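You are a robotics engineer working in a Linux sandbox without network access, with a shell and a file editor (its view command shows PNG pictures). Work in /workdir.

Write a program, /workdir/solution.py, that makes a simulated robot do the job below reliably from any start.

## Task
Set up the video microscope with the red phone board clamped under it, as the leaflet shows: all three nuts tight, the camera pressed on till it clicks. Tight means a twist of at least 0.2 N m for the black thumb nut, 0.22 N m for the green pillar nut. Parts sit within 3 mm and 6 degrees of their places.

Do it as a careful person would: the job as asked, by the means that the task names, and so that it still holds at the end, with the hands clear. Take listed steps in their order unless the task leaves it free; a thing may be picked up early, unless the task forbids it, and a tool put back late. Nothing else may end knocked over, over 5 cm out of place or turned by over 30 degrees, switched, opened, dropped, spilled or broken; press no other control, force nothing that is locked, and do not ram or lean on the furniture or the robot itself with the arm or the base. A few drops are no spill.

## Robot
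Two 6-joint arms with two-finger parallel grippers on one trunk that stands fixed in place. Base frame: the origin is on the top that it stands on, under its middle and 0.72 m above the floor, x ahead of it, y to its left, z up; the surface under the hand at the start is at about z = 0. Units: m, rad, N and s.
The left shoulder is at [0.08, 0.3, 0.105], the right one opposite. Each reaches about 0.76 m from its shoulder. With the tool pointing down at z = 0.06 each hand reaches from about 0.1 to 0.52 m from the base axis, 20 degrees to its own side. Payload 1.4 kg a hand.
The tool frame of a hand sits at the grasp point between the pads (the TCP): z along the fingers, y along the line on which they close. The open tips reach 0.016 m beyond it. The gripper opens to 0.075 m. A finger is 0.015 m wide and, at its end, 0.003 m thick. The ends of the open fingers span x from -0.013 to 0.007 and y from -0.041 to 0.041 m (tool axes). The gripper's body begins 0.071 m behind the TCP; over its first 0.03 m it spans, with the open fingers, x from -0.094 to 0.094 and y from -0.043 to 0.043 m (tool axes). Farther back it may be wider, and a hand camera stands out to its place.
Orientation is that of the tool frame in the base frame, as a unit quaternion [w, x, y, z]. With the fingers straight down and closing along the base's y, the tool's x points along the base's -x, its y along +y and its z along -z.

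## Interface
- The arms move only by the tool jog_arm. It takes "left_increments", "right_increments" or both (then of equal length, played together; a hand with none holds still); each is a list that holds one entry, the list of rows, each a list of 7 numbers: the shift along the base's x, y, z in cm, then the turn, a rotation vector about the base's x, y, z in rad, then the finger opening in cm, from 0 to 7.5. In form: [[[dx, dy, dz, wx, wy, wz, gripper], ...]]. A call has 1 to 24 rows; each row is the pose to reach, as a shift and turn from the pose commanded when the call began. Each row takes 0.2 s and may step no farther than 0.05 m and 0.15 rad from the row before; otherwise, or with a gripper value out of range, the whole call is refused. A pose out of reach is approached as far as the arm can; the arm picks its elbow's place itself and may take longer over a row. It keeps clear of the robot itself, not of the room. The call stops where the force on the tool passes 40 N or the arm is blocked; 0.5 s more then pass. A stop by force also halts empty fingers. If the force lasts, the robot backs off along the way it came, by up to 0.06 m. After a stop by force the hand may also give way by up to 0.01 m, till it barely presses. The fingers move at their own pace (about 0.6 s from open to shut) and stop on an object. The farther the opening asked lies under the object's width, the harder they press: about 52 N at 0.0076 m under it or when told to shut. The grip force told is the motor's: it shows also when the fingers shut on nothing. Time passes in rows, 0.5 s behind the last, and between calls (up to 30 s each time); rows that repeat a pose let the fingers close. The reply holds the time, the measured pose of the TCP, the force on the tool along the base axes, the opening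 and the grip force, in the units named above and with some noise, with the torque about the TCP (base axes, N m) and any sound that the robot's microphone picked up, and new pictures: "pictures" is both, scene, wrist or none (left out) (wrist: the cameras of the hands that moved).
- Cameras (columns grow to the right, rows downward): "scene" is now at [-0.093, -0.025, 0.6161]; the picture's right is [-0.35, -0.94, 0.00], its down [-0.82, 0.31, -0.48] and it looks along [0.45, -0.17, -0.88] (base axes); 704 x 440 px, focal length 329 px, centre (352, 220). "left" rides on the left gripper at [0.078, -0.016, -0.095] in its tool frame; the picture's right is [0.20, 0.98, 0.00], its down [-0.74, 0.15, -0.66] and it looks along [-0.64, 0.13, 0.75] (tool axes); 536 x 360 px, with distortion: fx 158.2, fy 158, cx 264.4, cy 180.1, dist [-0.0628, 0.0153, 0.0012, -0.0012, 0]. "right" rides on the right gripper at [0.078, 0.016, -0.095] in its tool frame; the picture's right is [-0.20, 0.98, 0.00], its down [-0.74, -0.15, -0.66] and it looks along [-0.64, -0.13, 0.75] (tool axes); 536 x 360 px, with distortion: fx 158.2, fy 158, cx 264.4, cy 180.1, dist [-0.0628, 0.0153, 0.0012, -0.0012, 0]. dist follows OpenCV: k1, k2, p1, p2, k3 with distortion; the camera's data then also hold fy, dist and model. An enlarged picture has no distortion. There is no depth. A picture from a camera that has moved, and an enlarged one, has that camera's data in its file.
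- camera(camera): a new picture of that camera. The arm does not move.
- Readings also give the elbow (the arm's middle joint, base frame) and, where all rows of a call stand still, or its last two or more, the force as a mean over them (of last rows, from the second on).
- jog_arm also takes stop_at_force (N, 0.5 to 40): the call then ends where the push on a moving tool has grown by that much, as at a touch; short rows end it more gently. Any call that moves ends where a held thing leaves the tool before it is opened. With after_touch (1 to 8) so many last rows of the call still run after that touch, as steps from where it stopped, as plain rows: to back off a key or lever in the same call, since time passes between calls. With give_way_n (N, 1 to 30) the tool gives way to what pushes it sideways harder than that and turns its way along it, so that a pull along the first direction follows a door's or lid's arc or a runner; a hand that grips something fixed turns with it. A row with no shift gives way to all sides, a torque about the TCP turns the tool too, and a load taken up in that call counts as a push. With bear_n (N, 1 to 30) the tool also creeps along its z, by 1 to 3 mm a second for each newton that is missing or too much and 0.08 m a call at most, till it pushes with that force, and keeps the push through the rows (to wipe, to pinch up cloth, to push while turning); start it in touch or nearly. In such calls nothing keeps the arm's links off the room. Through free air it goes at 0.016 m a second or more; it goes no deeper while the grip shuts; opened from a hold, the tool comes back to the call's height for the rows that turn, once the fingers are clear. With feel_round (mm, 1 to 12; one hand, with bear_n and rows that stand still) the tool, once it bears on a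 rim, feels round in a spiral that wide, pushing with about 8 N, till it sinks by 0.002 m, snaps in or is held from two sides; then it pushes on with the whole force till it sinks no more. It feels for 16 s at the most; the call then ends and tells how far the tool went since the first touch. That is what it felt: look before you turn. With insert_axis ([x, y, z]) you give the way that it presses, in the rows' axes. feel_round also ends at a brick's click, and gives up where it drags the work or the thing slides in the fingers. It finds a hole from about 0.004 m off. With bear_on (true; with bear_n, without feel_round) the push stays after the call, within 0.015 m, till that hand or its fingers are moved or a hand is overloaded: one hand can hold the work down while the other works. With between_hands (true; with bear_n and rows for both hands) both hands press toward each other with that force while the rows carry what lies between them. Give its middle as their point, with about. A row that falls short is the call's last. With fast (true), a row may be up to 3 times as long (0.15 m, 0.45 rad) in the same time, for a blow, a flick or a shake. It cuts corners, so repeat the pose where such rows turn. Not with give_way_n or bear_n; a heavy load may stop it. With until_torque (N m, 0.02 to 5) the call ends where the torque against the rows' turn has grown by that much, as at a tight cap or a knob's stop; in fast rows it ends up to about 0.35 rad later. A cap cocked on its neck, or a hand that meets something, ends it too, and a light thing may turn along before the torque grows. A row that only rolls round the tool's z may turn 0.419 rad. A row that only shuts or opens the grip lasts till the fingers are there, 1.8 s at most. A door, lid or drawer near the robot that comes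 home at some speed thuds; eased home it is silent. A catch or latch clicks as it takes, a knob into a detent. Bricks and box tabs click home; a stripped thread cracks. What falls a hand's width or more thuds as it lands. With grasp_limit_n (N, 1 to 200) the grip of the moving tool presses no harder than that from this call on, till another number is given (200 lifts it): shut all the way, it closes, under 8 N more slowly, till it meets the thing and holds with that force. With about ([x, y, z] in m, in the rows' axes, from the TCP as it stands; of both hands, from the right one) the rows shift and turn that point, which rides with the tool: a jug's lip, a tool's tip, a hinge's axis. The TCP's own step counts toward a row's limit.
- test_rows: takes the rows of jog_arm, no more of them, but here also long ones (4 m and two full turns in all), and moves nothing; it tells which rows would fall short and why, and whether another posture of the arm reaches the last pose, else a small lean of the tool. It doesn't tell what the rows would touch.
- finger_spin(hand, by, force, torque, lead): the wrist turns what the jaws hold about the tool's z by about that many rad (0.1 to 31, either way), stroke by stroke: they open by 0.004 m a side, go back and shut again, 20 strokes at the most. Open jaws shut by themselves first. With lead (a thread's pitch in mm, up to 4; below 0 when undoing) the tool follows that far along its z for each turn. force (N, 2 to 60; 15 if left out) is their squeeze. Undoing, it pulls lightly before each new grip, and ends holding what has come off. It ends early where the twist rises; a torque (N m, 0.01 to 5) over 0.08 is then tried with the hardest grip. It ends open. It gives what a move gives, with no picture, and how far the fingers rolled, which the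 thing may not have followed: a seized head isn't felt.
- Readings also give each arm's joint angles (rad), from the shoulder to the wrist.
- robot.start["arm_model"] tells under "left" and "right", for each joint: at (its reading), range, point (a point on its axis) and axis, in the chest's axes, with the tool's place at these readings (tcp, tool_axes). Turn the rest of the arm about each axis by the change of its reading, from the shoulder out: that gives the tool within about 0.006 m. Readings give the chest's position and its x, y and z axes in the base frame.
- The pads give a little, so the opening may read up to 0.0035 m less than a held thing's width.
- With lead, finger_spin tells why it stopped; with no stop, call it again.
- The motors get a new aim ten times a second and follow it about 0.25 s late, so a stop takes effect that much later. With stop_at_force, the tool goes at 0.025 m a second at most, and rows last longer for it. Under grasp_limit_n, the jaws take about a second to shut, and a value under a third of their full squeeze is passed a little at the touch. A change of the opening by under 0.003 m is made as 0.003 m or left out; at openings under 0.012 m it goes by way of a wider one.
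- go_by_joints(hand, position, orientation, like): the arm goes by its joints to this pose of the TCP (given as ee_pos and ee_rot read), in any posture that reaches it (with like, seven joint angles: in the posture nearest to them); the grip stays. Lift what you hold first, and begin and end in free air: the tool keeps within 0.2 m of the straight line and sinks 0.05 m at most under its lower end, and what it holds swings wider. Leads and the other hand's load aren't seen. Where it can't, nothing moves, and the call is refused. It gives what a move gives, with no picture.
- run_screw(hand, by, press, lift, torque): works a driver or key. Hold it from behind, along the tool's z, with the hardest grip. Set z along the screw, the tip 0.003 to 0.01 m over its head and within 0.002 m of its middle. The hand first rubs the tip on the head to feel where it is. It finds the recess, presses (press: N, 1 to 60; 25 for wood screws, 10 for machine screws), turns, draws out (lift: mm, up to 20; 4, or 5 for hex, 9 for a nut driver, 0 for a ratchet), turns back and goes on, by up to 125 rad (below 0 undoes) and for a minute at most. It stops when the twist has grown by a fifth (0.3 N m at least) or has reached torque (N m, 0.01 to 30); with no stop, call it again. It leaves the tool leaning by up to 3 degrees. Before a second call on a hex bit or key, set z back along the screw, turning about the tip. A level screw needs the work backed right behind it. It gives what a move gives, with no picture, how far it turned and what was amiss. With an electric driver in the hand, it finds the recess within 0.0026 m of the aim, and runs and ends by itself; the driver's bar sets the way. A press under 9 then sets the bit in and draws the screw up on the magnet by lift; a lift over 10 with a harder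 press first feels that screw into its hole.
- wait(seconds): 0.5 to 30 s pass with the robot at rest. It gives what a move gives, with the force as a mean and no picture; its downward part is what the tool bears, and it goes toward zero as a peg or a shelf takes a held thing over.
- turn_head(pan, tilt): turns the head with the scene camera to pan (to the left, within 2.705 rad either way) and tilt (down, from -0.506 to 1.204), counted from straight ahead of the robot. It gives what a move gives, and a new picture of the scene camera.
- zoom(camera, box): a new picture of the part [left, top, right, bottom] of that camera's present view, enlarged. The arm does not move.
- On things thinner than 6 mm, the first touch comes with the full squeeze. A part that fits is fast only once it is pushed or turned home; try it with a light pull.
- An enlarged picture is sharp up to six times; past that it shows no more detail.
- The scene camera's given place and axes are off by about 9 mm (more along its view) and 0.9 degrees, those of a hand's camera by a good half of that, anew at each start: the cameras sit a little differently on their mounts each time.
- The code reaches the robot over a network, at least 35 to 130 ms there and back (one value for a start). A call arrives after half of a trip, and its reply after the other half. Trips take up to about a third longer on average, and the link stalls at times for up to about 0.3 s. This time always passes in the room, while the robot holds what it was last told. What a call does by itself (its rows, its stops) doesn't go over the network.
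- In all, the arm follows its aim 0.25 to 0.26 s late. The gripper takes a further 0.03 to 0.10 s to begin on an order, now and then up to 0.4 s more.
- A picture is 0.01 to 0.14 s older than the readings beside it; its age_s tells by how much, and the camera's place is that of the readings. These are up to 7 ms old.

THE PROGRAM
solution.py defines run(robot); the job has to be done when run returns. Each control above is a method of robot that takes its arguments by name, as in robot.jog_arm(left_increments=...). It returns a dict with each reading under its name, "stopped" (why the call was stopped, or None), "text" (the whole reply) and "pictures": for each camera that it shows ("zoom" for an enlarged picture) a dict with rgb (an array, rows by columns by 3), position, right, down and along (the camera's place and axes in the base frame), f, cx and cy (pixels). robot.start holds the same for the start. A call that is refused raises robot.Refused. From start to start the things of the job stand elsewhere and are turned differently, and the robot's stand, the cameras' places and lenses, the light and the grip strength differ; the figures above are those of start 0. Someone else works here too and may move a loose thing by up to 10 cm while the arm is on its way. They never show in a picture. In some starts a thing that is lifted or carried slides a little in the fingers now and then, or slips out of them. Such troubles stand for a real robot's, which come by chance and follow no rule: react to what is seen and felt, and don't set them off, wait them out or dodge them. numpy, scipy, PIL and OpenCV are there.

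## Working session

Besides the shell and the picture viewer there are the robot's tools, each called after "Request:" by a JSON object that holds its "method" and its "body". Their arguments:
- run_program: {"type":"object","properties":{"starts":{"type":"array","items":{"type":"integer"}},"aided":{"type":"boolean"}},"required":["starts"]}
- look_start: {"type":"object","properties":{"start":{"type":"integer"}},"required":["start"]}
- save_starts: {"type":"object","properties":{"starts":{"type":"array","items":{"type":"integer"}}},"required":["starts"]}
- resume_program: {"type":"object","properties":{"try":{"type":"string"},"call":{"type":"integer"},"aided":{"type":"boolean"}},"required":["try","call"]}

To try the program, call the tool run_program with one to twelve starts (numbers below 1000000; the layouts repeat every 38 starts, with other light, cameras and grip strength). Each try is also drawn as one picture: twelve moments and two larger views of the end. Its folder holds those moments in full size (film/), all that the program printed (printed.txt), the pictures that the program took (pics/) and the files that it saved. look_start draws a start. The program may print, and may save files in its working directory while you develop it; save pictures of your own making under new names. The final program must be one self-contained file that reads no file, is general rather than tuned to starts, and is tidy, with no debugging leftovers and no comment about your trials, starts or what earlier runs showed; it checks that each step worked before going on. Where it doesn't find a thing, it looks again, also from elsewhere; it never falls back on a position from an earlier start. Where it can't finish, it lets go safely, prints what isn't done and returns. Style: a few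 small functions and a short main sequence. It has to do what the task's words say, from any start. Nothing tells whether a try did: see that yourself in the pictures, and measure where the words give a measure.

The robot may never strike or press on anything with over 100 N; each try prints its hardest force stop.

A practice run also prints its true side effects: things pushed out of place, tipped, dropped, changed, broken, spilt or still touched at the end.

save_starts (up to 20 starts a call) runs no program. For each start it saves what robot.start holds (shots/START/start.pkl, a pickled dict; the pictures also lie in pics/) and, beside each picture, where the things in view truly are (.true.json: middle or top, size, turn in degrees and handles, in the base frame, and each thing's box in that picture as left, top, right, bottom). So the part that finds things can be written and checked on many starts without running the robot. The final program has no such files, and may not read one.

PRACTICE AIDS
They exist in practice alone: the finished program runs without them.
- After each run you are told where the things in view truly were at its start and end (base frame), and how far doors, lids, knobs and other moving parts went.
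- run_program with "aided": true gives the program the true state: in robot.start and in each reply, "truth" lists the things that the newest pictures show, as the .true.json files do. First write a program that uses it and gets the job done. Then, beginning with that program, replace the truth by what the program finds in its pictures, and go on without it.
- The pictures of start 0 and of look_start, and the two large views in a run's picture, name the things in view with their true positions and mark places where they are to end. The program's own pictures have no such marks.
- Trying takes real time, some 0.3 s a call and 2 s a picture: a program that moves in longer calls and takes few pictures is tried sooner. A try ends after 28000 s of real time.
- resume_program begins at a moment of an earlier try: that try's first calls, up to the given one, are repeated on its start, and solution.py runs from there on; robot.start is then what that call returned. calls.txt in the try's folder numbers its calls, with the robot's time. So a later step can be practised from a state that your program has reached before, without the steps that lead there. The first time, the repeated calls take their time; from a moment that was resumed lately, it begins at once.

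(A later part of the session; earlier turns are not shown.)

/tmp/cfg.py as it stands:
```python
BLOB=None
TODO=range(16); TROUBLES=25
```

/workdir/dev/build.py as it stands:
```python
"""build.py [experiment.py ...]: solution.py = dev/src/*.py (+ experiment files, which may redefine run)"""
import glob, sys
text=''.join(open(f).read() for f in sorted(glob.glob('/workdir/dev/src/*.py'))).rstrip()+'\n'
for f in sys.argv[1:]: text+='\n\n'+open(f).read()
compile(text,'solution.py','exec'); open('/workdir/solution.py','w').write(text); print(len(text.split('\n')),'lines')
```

View /workdir/m.png

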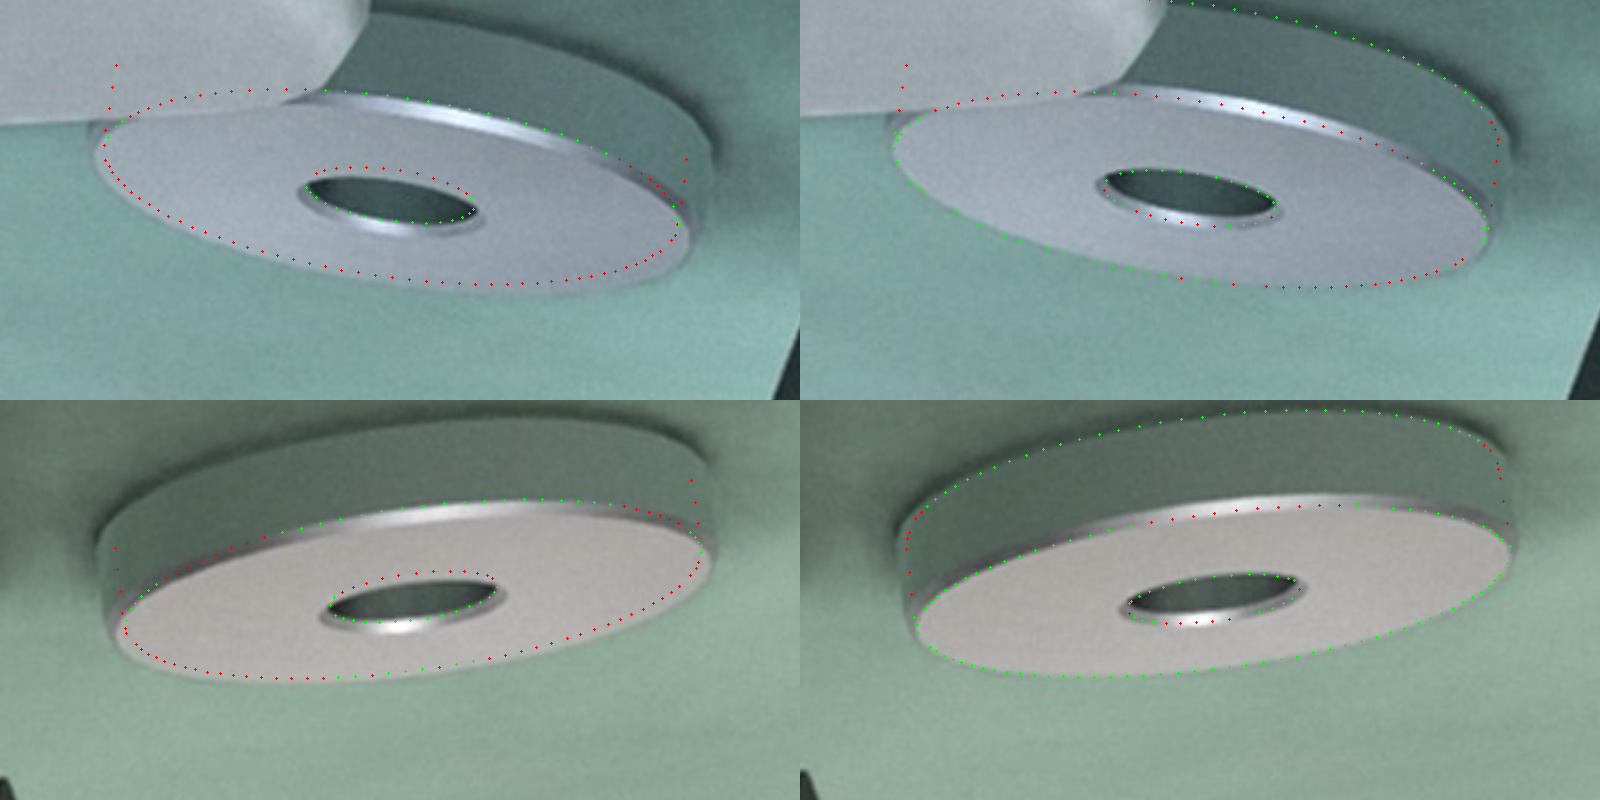

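```bash
cd /workdir; wc -l dev/src/*; cat dev/exp/main1.py; cat dev/go.py
```

```text
   107 dev/src/00_base.py
   128 dev/src/10_solid.py
   116 dev/src/15_models.py
   172 dev/src/20_vision.py
   143 dev/src/25_search.py
    63 dev/src/30_kin.py
    87 dev/src/40_belief.py
   277 dev/src/50_arm.py
   264 dev/src/60_bench.py
   360 dev/src/70_plan.py
   190 dev/src/80_survey.py
   377 dev/src/85_skills.py
   124 dev/src/90_main.py
  2408 total
def off(plan):
    part=plan.part; return fmt(min((gap(g,part.T) for g in (plan.goal,part.seat.T)),key=lambda e:norm(e[3:])))
def _trace(name,method):
    f=globals()[name]
    def g(*a,**k):
        plan=next(x for x in a if isinstance(x,Plan)); arm=plan.arm; _s=getattr(arm,method); n=D.calls
        def send(*b,**kk):
            try: _s(*b,**kk)
            finally:
                if name!='screw_down' or arm.opening==0: L(f'    {name}: off',off(plan),'aim',gap(arm.T,arm.aimed)[:3].round(1),'F',arm.force,'T',arm.torque if name!='slide' else '',f'w {arm.width:.1f}')
        setattr(arm,method,send)
        try: r=f(*a,**k); L('  ',name.upper(),D.calls-n,f'drop {plan.drop:.0f}'); return r
        finally: delattr(arm,method)
    globals()[name]=g
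_trace('slide','line'); _trace('screw_down','send'); _trace('press_on','send')
_wiggle=wiggle
def wiggle(bench,plan,T,size,depth,hopping=False):
    _wiggle(bench,plan,T,size,depth,hopping); L('WIGGLE' if size==4 else 'TAMP' if size>4 else 'ROCK',key_of(plan.part),'hop' if hopping else 'ros',off(plan),f'level {plan.part.seat.snug:.1f} rest {resting_height(plan):.1f} F',plan.arm.force)
_lay=lay; OFFSET=0; D.forced=[]
def force(plan,h):
    if OFFSET and D.forced.count(plan.part.name)<(1 if plan.part.shape is BOARD else REPEAT):
        D.forced.append(plan.part.name); e=np.random.default_rng().normal(0,OFFSET,3); plan.arm.glide(over(plan.part,moved(plan.goal,np.array([e[0],e[1],0,0,0,e[2]/70])),h)); L('FORCED',e); return True
def lay(bench,plan):
    n=D.calls; _lay(bench,plan); L('LAID',D.calls-n,off(plan)); force(plan,3)
_enter=enter; _slide=slide; REPEAT=1
def enter(bench,plan):
    D.skip=plan.part.shape is CRADLE and force(plan,5.5)
    if not D.skip: _enter(bench,plan)
def slide(bench,plan):
    if not D.skip: _slide(bench,plan)
_push=push_edge
def push_edge(bench,part,point,way,distance):
    L('PUSH',point[:2],f'{distance:.1f}'); _l=Arm.line
    def line(s,T,step=25.0,**k):
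        _l(s,T,step,**k)
        if step==0.8: L('    pushed',s.hand[0],fmt(gap(T,s.T)),'F',s.force)
    Arm.line=line
    try: return _push(bench,part,point,way,distance)
    finally: Arm.line=_l
_beside=beside_stud
def beside_stud(plan,k):
    _r=plan.arm.relax
    def relax(): L('FELT',off(plan),'F',plan.arm.force); _r()
    plan.arm.relax=relax
    try: return _beside(plan,k)
    finally: del plan.arm.relax
_choose=choose
def choose(bench,part):
    t=time.process_time(); plan=_choose(bench,part); part=plan.part; L('=====',part.name,plan_str(part,plan),'' if plan.stopover is None else f'STOPOVER {plan.stopover[:2,3]}','from',part.T[:3,3].round(),f'cpu {time.process_time()-t:.0f}'); return plan
_lift=lift
def lift(bench,plan): _lift(bench,plan); L('in hand',fmt(gap(inv(plan.grasp),plan.part.local)))
_search=search
def search(bench,thing):
    L('SEARCH',thing.name); n=len(VIEWS); r=_search(bench,thing); L('FOUND' if r else 'FOUND NOT',thing.name,thing.T[:3,3].round(),f'up {thing.T[2,2]:.2f}','views',len(VIEWS)-n); return r
def truth_of(bench,part,cam):
    return [t for t in (bench.robot.camera(camera=cam).get('truth',[]) if TRUE else []) if TRUTH.get(t['name'],[0])[0]==key_of(part) and norm(1000*np.array(t['centre'])[:2]-part.middle[:2])<25]
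_check=check
def check(bench,plan):
    part=plan.part; _check(bench,plan); L('RESULT',part.name,part.seated,off(plan),*[f"TRUE {(1000*np.array(t['foot_top_z'])).round()}" for t in truth_of(bench,part,plan.arm.hand)])
def print(*a):
    L('TROUBLE',*a,'in',[f.name for f in traceback.extract_tb(sys.exc_info()[2]) if f.name not in ('g','install','advance')]); D.troubles+=1
    if D.troubles>TROUBLES: raise RuntimeError('too many troubles')
DROP=[]; _send=Arm.send
def send(s,path,**k):
    p=s.held
    if p and key_of(p) in DROP and sys._getframe(1).f_code.co_name=='swing':
        DROP.remove(key_of(p)); n=min(int(np.random.default_rng().uniform(3,16)),len(path))
        _send(s,path[:n]); L('TROUBLE forced drop',p.T[:3,3].round()); s.opening=s.width+7; _send(s,[path[n-1]]*2); s.opening=0; return _send(s,[path[n-1]]*5)
    return _send(s,path,**k)
Arm.send=send
_attend=attend
def attend(bench,plan):
    _attend(bench,plan); w=plan.arm.other.camera.T[:3,3]-plan.part.seat.T[:3,3]-UP*plan.part.seat.entry; L('attend',f'{norm(w):.0f} mm {math.degrees(math.asin(unit(w)[2])):.0f} deg')
_survey_table=survey_table
def survey_table(bench): _survey_table(bench); L('MISSING',[t.name for t in bench.things if not t.found])
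D.troubles=0; TRUE=True; TROUBLES=12; TODO=range(16)
def run(robot):
    robot=Spy(robot)
    try:
        if BLOB: bench,stand,parts=restore(robot,BLOB); D.calls=CALL; D.bench=bench
        else:
            D.bench=bench=Bench(robot); add_kit(bench); parts=bench.parts; stand=bench.stand
            prepare(bench); L('STAND',stand.T[:2,3].round(),round(math.degrees(yaw_of(stand.T))))
        for k,part in enumerate(parts):
            if part.seated or k not in TODO: continue
            save(str(k),(bench,stand,parts))
            try:
                install(bench,part)
                for _ in range((REPEAT-1)*(OFFSET>0 and k==0)): part.seated=False; part.failed=[]; install(bench,part)
            except Hopeless as t:
                L('TROUBLE',t)
                if k in (0,6,7,8,9,10) or any(a.held for a in bench.arms): raise
                L('SKIP',part.name)
        save('end',(bench,stand,parts)); finish(bench)
        L('DONE',f'cpu {time.process_time():.0f}',time.strftime('%H:%M:%S'))
    except Exception: L('FAILED',traceback.format_exc()); sys.stdout.write(traceback.format_exc()[-150:])
"""go.py MAIN 'python settings' [checkpoint file]"""
import sys,base64,subprocess,re
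t='BLOB=None\n'
if len(sys.argv)>3: t=f"BLOB={base64.b64encode(open(sys.argv[3],'rb').read())!r}\nCALL={re.findall(r'_(\d+)\.z',sys.argv[3])[0]}\n"
open('/tmp/cfg.py','w').write(t+sys.argv[2]+'\n')
open('/tmp/main.py','w').write(open(f'/workdir/dev/exp/{sys.argv[1]}.py').read().replace('exec(MAIN1)',open('/workdir/dev/exp/main1.py').read()))
subprocess.run(['python3','/workdir/dev/build.py','/workdir/dev/exp/dbg.py','/tmp/main.py','/tmp/cfg.py'])
```

```bash
cd /workdir; cat dev/src/00_base.py dev/src/10_solid.py dev/src/15_models.py
```

```text
"""Sets up the video microscope as its leaflet shows.

Every part has a small solid model. Its place is found by fitting that model's edges to enlarged pictures, both
where it lies and in the fingers, and it is then steered onto its seat relative to the stand seen in the same view.
Lengths are in mm, angles in rad; poses are 4 x 4 matrices in the base frame.
"""
import math
from contextlib import contextmanager, suppress
from dataclasses import dataclass, replace
from functools import lru_cache
from itertools import islice, product

import cv2
import numpy as np
from scipy import ndimage
from scipy.sparse.csgraph import dijkstra
from scipy.spatial.distance import cdist
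from scipy.spatial.transform import Rotation

PI = math.pi
UP = np.array([0.0, 0.0, 1.0])


class Trouble(Exception):
    """A step did not work out."""


class Hopeless(Exception):
    """The job cannot go on."""


# ---------------------------------------------------------------- poses

def rx(a):
    c, s = math.cos(a), math.sin(a)
    return np.array([[1, 0, 0], [0, c, -s], [0, s, c]])


def ry(a):
    c, s = math.cos(a), math.sin(a)
    return np.array([[c, 0, s], [0, 1, 0], [-s, 0, c]])


def rz(a):
    c, s = math.cos(a), math.sin(a)
    return np.array([[c, -s, 0], [s, c, 0], [0, 0, 1]])


def rot(vector):
    return cv2.Rodrigues(np.array(vector, float))[0]


def rotvec(R):
    return Rotation.from_matrix(R).as_rotvec()


def pose(p=(0, 0, 0), R=None):
    T = np.eye(4)
    T[:3, 3] = p
    if R is not None:
        T[:3, :3] = R
    return T


def inv(T):
    return pose(-T[:3, :3].T @ T[:3, 3], T[:3, :3].T)


def apply(T, points):
    return np.asarray(points) @ T[:3, :3].T + T[:3, 3]


def moved(T, d):
    """T shifted by d[:3] and turned about its own origin by d[3:], both in the axes that T is given in."""
    return pose(T[:3, 3] + d[:3], rot(d[3:]) @ T[:3, :3])


def gap(A, B):
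    """The move that takes A to B."""
    return np.r_[B[:3, 3] - A[:3, 3], rotvec(B[:3, :3] @ A[:3, :3].T)]


def lifted(T, height):
    return pose(T[:3, 3] + UP * height, T[:3, :3])


def yaw_of(T):
    return math.atan2(T[1, 0] - T[0, 1], T[0, 0] + T[1, 1])


def levelled(T, like):
    """The pose like, shifted and turned on the level to where T is."""
    return pose((*T[:2, 3], like[2, 3]), rz(yaw_of(T @ inv(like))) @ like[:3, :3])


def norm(v):
    return float(np.linalg.norm(v))


def unit(v):
    return v / np.maximum(np.linalg.norm(v, axis=-1, keepdims=True), 1e-9)


def dots(a, b):
    return np.einsum('...i,...i->...', a, b)


# ---------------------------------------------------------------- solids

def rect(x0, x1, y0, y1, radius=0.0):
    """A rectangle's outline, anticlockwise, with corners of that radius."""
    x0, x1 = sorted((x0, x1))
    y0, y1 = sorted((y0, y1))
    arc = np.linspace(0, PI / 2, 5 if radius > 3 else 4 if radius else 1)
    corners = (x1 - radius, y1 - radius), (x0 + radius, y1 - radius), (x0 + radius, y0 + radius), (x1 - radius, y0 + radius)
    return np.array([(x + radius * math.cos(a + k * PI / 2), y + radius * math.sin(a + k * PI / 2))
                     for k, (x, y) in enumerate(corners) for a in arc])


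def square(side, radius=0.0, x=0.0):
    return rect(x - side / 2, x + side / 2, -side / 2, side / 2, radius)


def disc(radius, x=0.0, y=0.0):
    count = 16 if radius < 6 else 32
    a = np.arange(count) * 2 * PI / count
    return np.c_[np.cos(a), np.sin(a)] * radius * (1 + (PI / count) ** 2 / 3) + (x, y)


class Solid:
    """A convex block between two heights, with holes (outline, floor height) going down from its top."""

    def __init__(self, outline, z0, z1, colour, top=None, holes=(), fillet=0.0, at=None, edges=True, metal=False):
        self.at = np.eye(4) if at is None else at
        self.colour, self.fillet, self.metal, self.rims = np.array(colour, float), fillet, metal, []
        self.decal = self.at[:3, 2] * (z1 - z0 < 0.3)
        self.corners, self.planes = self.block(outline, outline if top is None else top, z0, z1, 1)
        self.holes = [self.block(hole, hole, floor, z1, -1, floor <= z0)[1] for hole, floor in holes]
        self.middle = (self.corners.max(0) + self.corners.min(0)) / 2
        self.radius = np.linalg.norm(self.corners - self.middle, axis=1).max()
        if not edges:
            self.rims = []

    def block(self, lower, upper, z0, z1, sign, through=True):
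        """Corners and planes of the block (sign 1) or of a hole (-1); its edges are added to self.rims."""
        lo, hi = (apply(self.at, np.c_[outline, np.full(len(outline), z)]) for outline, z in ((lower, z0), (upper, z1)))
        lo_next, hi_next = np.roll(lo, -1, 0), np.roll(hi, -1, 0)
        sides = unit(np.cross(hi_next - lo, hi - lo_next))
        up = np.tile(self.at[:3, 2], (len(lo), 1))
        self.rims.append((hi, hi_next, up, sign * sides))
        if through:
            self.rims.append((lo, lo_next, -up, sign * sides))
        if sign > 0:
            self.rims.append((lo, hi, sides, np.roll(sides, 1, 0)))
        normals = np.r_[sides, up[:1], -up[:1]]
        extra = 0.01 * (sign < 0)
        return np.r_[lo, hi], (normals, np.r_[dots(sides, lo + hi_next) / 2, up[0] @ hi[0] + extra, extra - up[0] @ lo[0]])

    def hit(self, origin, rays):
        """Depth, surface normal and whether that is inside a hole, for rays from one origin."""
        def span(planes):
            normals, offsets = planes
            slope = rays @ normals.T
            t = (offsets - normals @ origin) / np.where(np.abs(slope) < 1e-9, 1e-9, slope)
            enter, leave = np.where(slope < 0, t, -np.inf), np.where(slope >= 0, t, np.inf)
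            return enter.max(1), leave.min(1), normals[enter.argmax(1)], normals[leave.argmin(1)]

        near, far, normal, _ = span(self.planes)
        inner = np.zeros(len(rays), bool)
        for hole in self.holes:
            enter, leave, _, wall = span(hole)
            inside = (enter <= near) & (near < leave)
            near, normal, inner = np.where(inside, leave, near), np.where(inside[:, None], -wall, normal), inner | inside
        return np.where((near < far) & (near > 0), near, np.inf), normal, inner


class Shape:
    """A thing made of solids, with points spread along all their edges."""

    def __init__(self, solids, spacing=1.2):
        self.solids = solids
        self.corners = np.concatenate([s.corners for s in solids])
        self.lo, self.hi = self.corners.min(0), self.corners.max(0)
        self.middle, self.radius = (self.lo + self.hi) / 2, norm(self.hi - self.lo) / 2
        self.centres, self.radii = np.array([s.middle for s in solids]), np.array([s.radius for s in solids])
        self.normals, self.offsets = (np.concatenate(column) for column in zip(*[s.planes for s in solids]))
        self.starts = np.cumsum([0] + [len(s.planes[1]) for s in solids[:-1]])
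        rims = [(*rim, *(np.array([trait] * len(rim[0])) for trait in (s.fillet, s.metal, s.decal))) for s in solids for rim in s.rims]
        if rims:
            a, b, n1, n2, fillet, metal, decal = (np.concatenate(column) for column in zip(*rims))
            length = np.linalg.norm(b - a, axis=1)
            count = np.clip(length / spacing + 0.637, 1, 80).astype(int)
            edge = np.repeat(np.arange(len(a)), count)
            share = (np.arange(len(edge)) - np.repeat(np.cumsum(count) - count, count) + 0.5) / count[edge]
            self.points = a[edge] + (b - a)[edge] * share[:, None]
            self.along, self.n1, self.n2 = unit(b - a)[edge], n1[edge], n2[edge]
            self.fillet, self.metal, self.decal, self.length = fillet[edge], metal[edge], decal[edge], (length / count)[edge]
            self.sketch = self.points[::len(self.points) // 70 + 1]

    def distance(self, points):
        """How far the points are from it at least; its holes count as filled."""
        return np.maximum.reduceat(points @ self.normals.T - self.offsets, self.starts, axis=1).min(1)


class Zone:
    """All within a radius of the stretch from a to b, which lies along an axis."""

    def __init__(self, a, b, radius):
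        self.ends, self.radius, self.lo, self.hi = (a, b), radius, np.subtract(a, radius), np.add(b, radius)

    def distance(self, points):
        return np.linalg.norm(points - np.clip(points, *self.ends), axis=1) - self.radius


TABLE_COLOUR = np.array([134.0, 158.0, 149.0])


def cast(scene, origin, rays):
    """Depth, rough colour and index in the scene (a list of (shape, pose); -1 is the table) that the rays meet."""
    depth, colour = np.full(len(rays), np.inf), np.tile(TABLE_COLOUR, (len(rays), 1))
    owner = np.full(len(rays), -1)
    for index, (shape, T) in enumerate(scene):
        o, d = (origin - T[:3, 3]) @ T[:3, :3], rays @ T[:3, :3]
        toward = shape.centres - o
        near = (d @ toward.T) ** 2 > dots(toward, toward) - shape.radii ** 2
        for k in np.flatnonzero(near.any(0)):
            rows = np.flatnonzero(near[:, k])
            t, normal, inner = shape.solids[k].hit(o, d[rows])
            first = t < depth[rows]
            shade = (0.58 + 0.42 * (normal[first] @ T[2, :3])) * np.where(inner[first], 0.6, 1)
            rows = rows[first]
            depth[rows], colour[rows], owner[rows] = t[first], shape.solids[k].colour * shade[:, None], index
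    return depth, colour, owner


# ---------------------------------------------------------------- the kit

WHITE, BLACK, STEEL, GREY = (228, 230, 230), (62, 62, 68), (185, 188, 194), (118, 125, 145)
TEAL, RED, GOLD, ORANGE = (60, 160, 175), (160, 65, 65), (215, 185, 90), (210, 110, 55)
GREEN, BLUE, YELLOW, BRIGHT = (40, 140, 72), (30, 72, 158), (235, 215, 95), (250, 255, 255)
PILLAR_X, PILLAR_TOP, STUD_Y, STUD_TOP = 83.0, 199.0, 66.0, 46.5


def corner_guides(inner, outer, start, z0, z1, colour):
    """The four L-shaped guides round a seat."""
    legs = (inner[0], outer[0], start[1], outer[1]), (start[0], outer[0], inner[1], outer[1])
    return [Solid(rect(sx * x0, sx * x1, sy * y0, sy * y1), z0, z1, colour, fillet=0.3)
            for sx in (1, -1) for sy in (1, -1) for x0, x1, y0, y1 in legs]


def pin(radius, x, y, z0, z1):
    return Solid(disc(radius, x, y), z0, z1, STEEL, edges=False)


def sleeve(height, colour):
    return Solid(square(30, 2), 0, height, colour, holes=[(square(20.5), 0)], fillet=0.1)


def nut(radius, hub, bore, colour):
    return Shape([Solid(disc(radius), 5, 15, colour, holes=[(disc(bore), 0)], fillet=0.6), Solid(disc(hub), 0, 5, colour, fillet=0.4)])


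def stand_shape():
    """Its origin is on the table under the middle of the board's seat, and x points at the pillar."""
    solids = [Solid(rect(-55, 105, -100, 100, 10), 0, 16, WHITE, fillet=1.5),
              *corner_guides((29.2, 52.7), (31.5, 55.5), (16.5, 40.5), 16, 20.6, BLACK),
              Solid(square(20, 0, PILLAR_X), 16, 172, (235, 238, 242), metal=True),
              Solid(square(20, 0, PILLAR_X), 172, 177, (200, 203, 210), top=square(14, 0, PILLAR_X), edges=False),
              pin(4, PILLAR_X, 0, 177, PILLAR_TOP)]
    for side in (1, -1):
        solids += [Solid(rect(-10, 10, 57.1 * side, 90 * side), 16, 22.6, BLACK, fillet=0.3),
                   pin(3, 0, STUD_Y * side, 22.6, STUD_TOP), pin(2.5, 0, 83 * side, 22.6, 30)]
    return Shape(solids)


STAND = stand_shape()
CRADLE = Shape([Solid(rect(-28, 28, -52, 52, 3), 0, 5, TEAL, fillet=0.3),
                *corner_guides((20.25, 46.2), (23.4, 49.4), (13.3, 39.2), 5, 7, TEAL)])
BOARD = Shape([Solid(rect(-19.9, 19.9, -46, 46, 1.5), 0, 1.7, RED, fillet=0.2), Solid(rect(-14.3, 15.1, 11.7, 35.5), 1.7, 2.6, STEEL),
               Solid(rect(2.5, 15.2, -12.3, 6.6), 1.7, 2.6, STEEL), Solid(rect(-12.8, 1.4, -30.4, -15.9), 1.7, 2.2, BLACK)])
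CLAMP = Shape([Solid(rect(-10, 10, -25, 24), 0, 8, GOLD, holes=[(disc(3.6), 0), (disc(3, 0, 17), 0)], fillet=0.3)])
THUMB_NUT, PILLAR_NUT = nut(13.1, 6, 3.3, BLACK), nut(17.1, 7.7, 4.3, GREEN)
LONG_SPACER, SHORT_SPACER = Shape([sleeve(55, BLACK)]), Shape([sleeve(20, ORANGE)])
WASHER = Shape([Solid(disc(16), 0, 5, (195, 198, 208), holes=[(disc(4.6), 0)], fillet=0.3, metal=True)])
LAMP = Shape([sleeve(22, WHITE), Solid(rect(-56, -15, -8, 8), 0, 12, WHITE, fillet=0.8),
              Solid(disc(29, -PILLAR_X), 0, 16, WHITE, holes=[(disc(18.9, -PILLAR_X), 0)], fillet=0.5),
              Solid(disc(26.9, -PILLAR_X), 16, 16.2, YELLOW, holes=[(disc(20.9, -PILLAR_X), 16)])])
FOCUS_ARM = Shape([sleeve(40, GREY), Solid(rect(-42, -15, -13, 13), 0, 40, GREY, fillet=1.5),
                   Solid(rect(-60, -42, -9, 9), 0, 18, GREY, fillet=0.5),
                   Solid(disc(26, -PILLAR_X), 0, 18, GREY, holes=[(disc(18.4, -PILLAR_X), 0)], fillet=0.1),
                   Solid(disc(12), -25, 25, BLACK, at=pose((-29, 0, 22), rx(PI / 2)))])
BRACKET = Shape([sleeve(24, BLACK), Solid(rect(-8, 8, -26, -15), 0, 24, BLACK, fillet=0.5),
                 Solid(rect(-10.4, 10.4, -143, -26), 0, 24, BLACK, holes=[(rect(-7.6, 7.6, -140, -28.6), 5)], fillet=0.3)])
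LENS = Shape([Solid(disc(18), 0, 35, BLACK), Solid(disc(22), 35, 66.8, BLACK), Solid(disc(22), 66.8, 69.4, BRIGHT),
              Solid(disc(22), 69.4, 75.5, BLACK, fillet=0.3), Solid(disc(12.4), 75.5, 84, BLACK),
              Solid(disc(12.4), 84, 86, STEEL, top=disc(9.7)), Solid(disc(9), 86, 86.1, (45, 55, 125))])
CAMERA = Shape([Solid(disc(22), 0, 26.1, BLUE), Solid(disc(22), 26.1, 27.6, BRIGHT), Solid(disc(22), 27.6, 36, BLUE),
                Solid(disc(22), 36, 40, BLUE, top=disc(19)), Solid(disc(12), 40, 40.1, (80, 80, 88))])
MONITOR = Shape([Solid(rect(-7, 7, -55, 55), 0, 78, WHITE, fillet=2, metal=True),
                 Solid(rect(23.9, 73.7, -48.8, 48.8), 7, 7.2, (55, 65, 62), at=pose(R=ry(-PI / 2)))])
BLOCK = Shape([Solid(rect(-13, 13, -42, 42, 3), 0, 8, BLACK, fillet=0.5)])
HOLDER = Shape([Solid(rect(-18, 18, -40, 40, 2), 0, 4, BLACK, fillet=0.4),
                *[Solid(rect(7.7 * side, 11 * side, -35, 35), 4, 17, BLACK, fillet=0.4) for side in (1, -1)]])


# ---------------------------------------------------------------- the robot's own shape

FINGER = np.array([[-62, -95, 3.5, 30], [-45, -59.5, 3, 21.9], [-10.9, -27.8, 0.4, 7.8], [16, -5.3, 0, 3.2]])
FINGER_EDGE, TIP = 7.0, 16.0        # FINGER's rows: z, least x, inner and outer face; its other edge is straight


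@lru_cache(maxsize=64)
def fingers(opening, grown=0.0):
    """The two fingers in the tool frame."""
    solids = []
    for side in (1, -1):
        levels = [rect(x - grown, FINGER_EDGE + grown, side * (opening / 2 + inner), side * (opening / 2 + outer + grown))
                  for _, x, inner, outer in FINGER]
        solids += [Solid(levels[k], FINGER[k, 0], FINGER[k + 1, 0] + grown * (k == 2), (50, 50, 54), top=levels[k + 1],
                         fillet=0.8, edges=k > 0 and not grown) for k in range(3)]
    return Shape(solids)


def bar(radius, z0, z1, x=0.0, y=0.0, at=None):
    return Solid(square(2 * radius, radius / 2) + (x, y), z0, z1, BLACK, at=at, edges=False)


PALM = Shape([Solid(rect(-99, 9, -48, 48), -112, -60, BLACK, edges=False), bar(33, -170, -112, -44), bar(44, -255, -165, -44),
              Solid(rect(9, 100, -28, 28), -122, -97, BLACK, edges=False)])
UPPER_LINK, FORE_LINK = Shape([bar(36, -32, 190), bar(50, 190, 305)]), Shape([bar(36, -25, 285, -55)])
WRIST_MOTOR = Shape([Solid(rect(-96, -30, -33, 33), -48, 33, BLACK, edges=False)])
FOOT = Shape([bar(40, 0, 135), Solid(rect(-37, 37, -101, 101), 0, 8, BLACK, edges=False)])
FOOT_ZONE, COLUMN_ZONE = Zone((0, -68, 42), (0, 68, 42), 42), Zone((0, 0, 60), (0, 0, 100), 58)    # the robot keeps out of these
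MAST = Shape([bar(54, 0, 15), bar(38, 15, 70), bar(24, 50, 560, at=pose(R=ry(-0.31)))]), pose((14, 0, 0))


@lru_cache(maxsize=64)
def hand_balls(opening, camera_y):
    """Balls (x, y, z, radius) that fill the gripper and its camera, in the tool frame."""
    balls = []
    for z in (14.4, 9, 2, -6, -15, -25, -37, -50):
        x, inner, outer = (np.interp(z, FINGER[:, 0], FINGER[:, k]) for k in (1, 2, 3))
        r = (outer - inner) / 2
        balls += [(u, side * (opening / 2 + inner + r), z, r) for side in (1, -1)
                  for u in np.linspace(x + r, FINGER_EDGE - r, 3 if z > 0 else 5)]
    balls += [(x, y, -77, 15) for x in np.linspace(-82, -8, 5) for y in (-30, -10, 10, 30)]
    balls += [(x, side * (opening / 2 + 16), -64, 12) for x in (-83, -44, -5) for side in (1, -1)]
    balls += [(-44, 0, -112, 32), (-44, 0, -145, 32), (-82, 0, -102, 14), (-44, 0, -180, 44)]
    return np.array(balls + [(79, camera_y, -97, 13), (92, camera_y, -117, 13), (58, camera_y / 2, -110, 14), (26, 0, -110, 14)])
```

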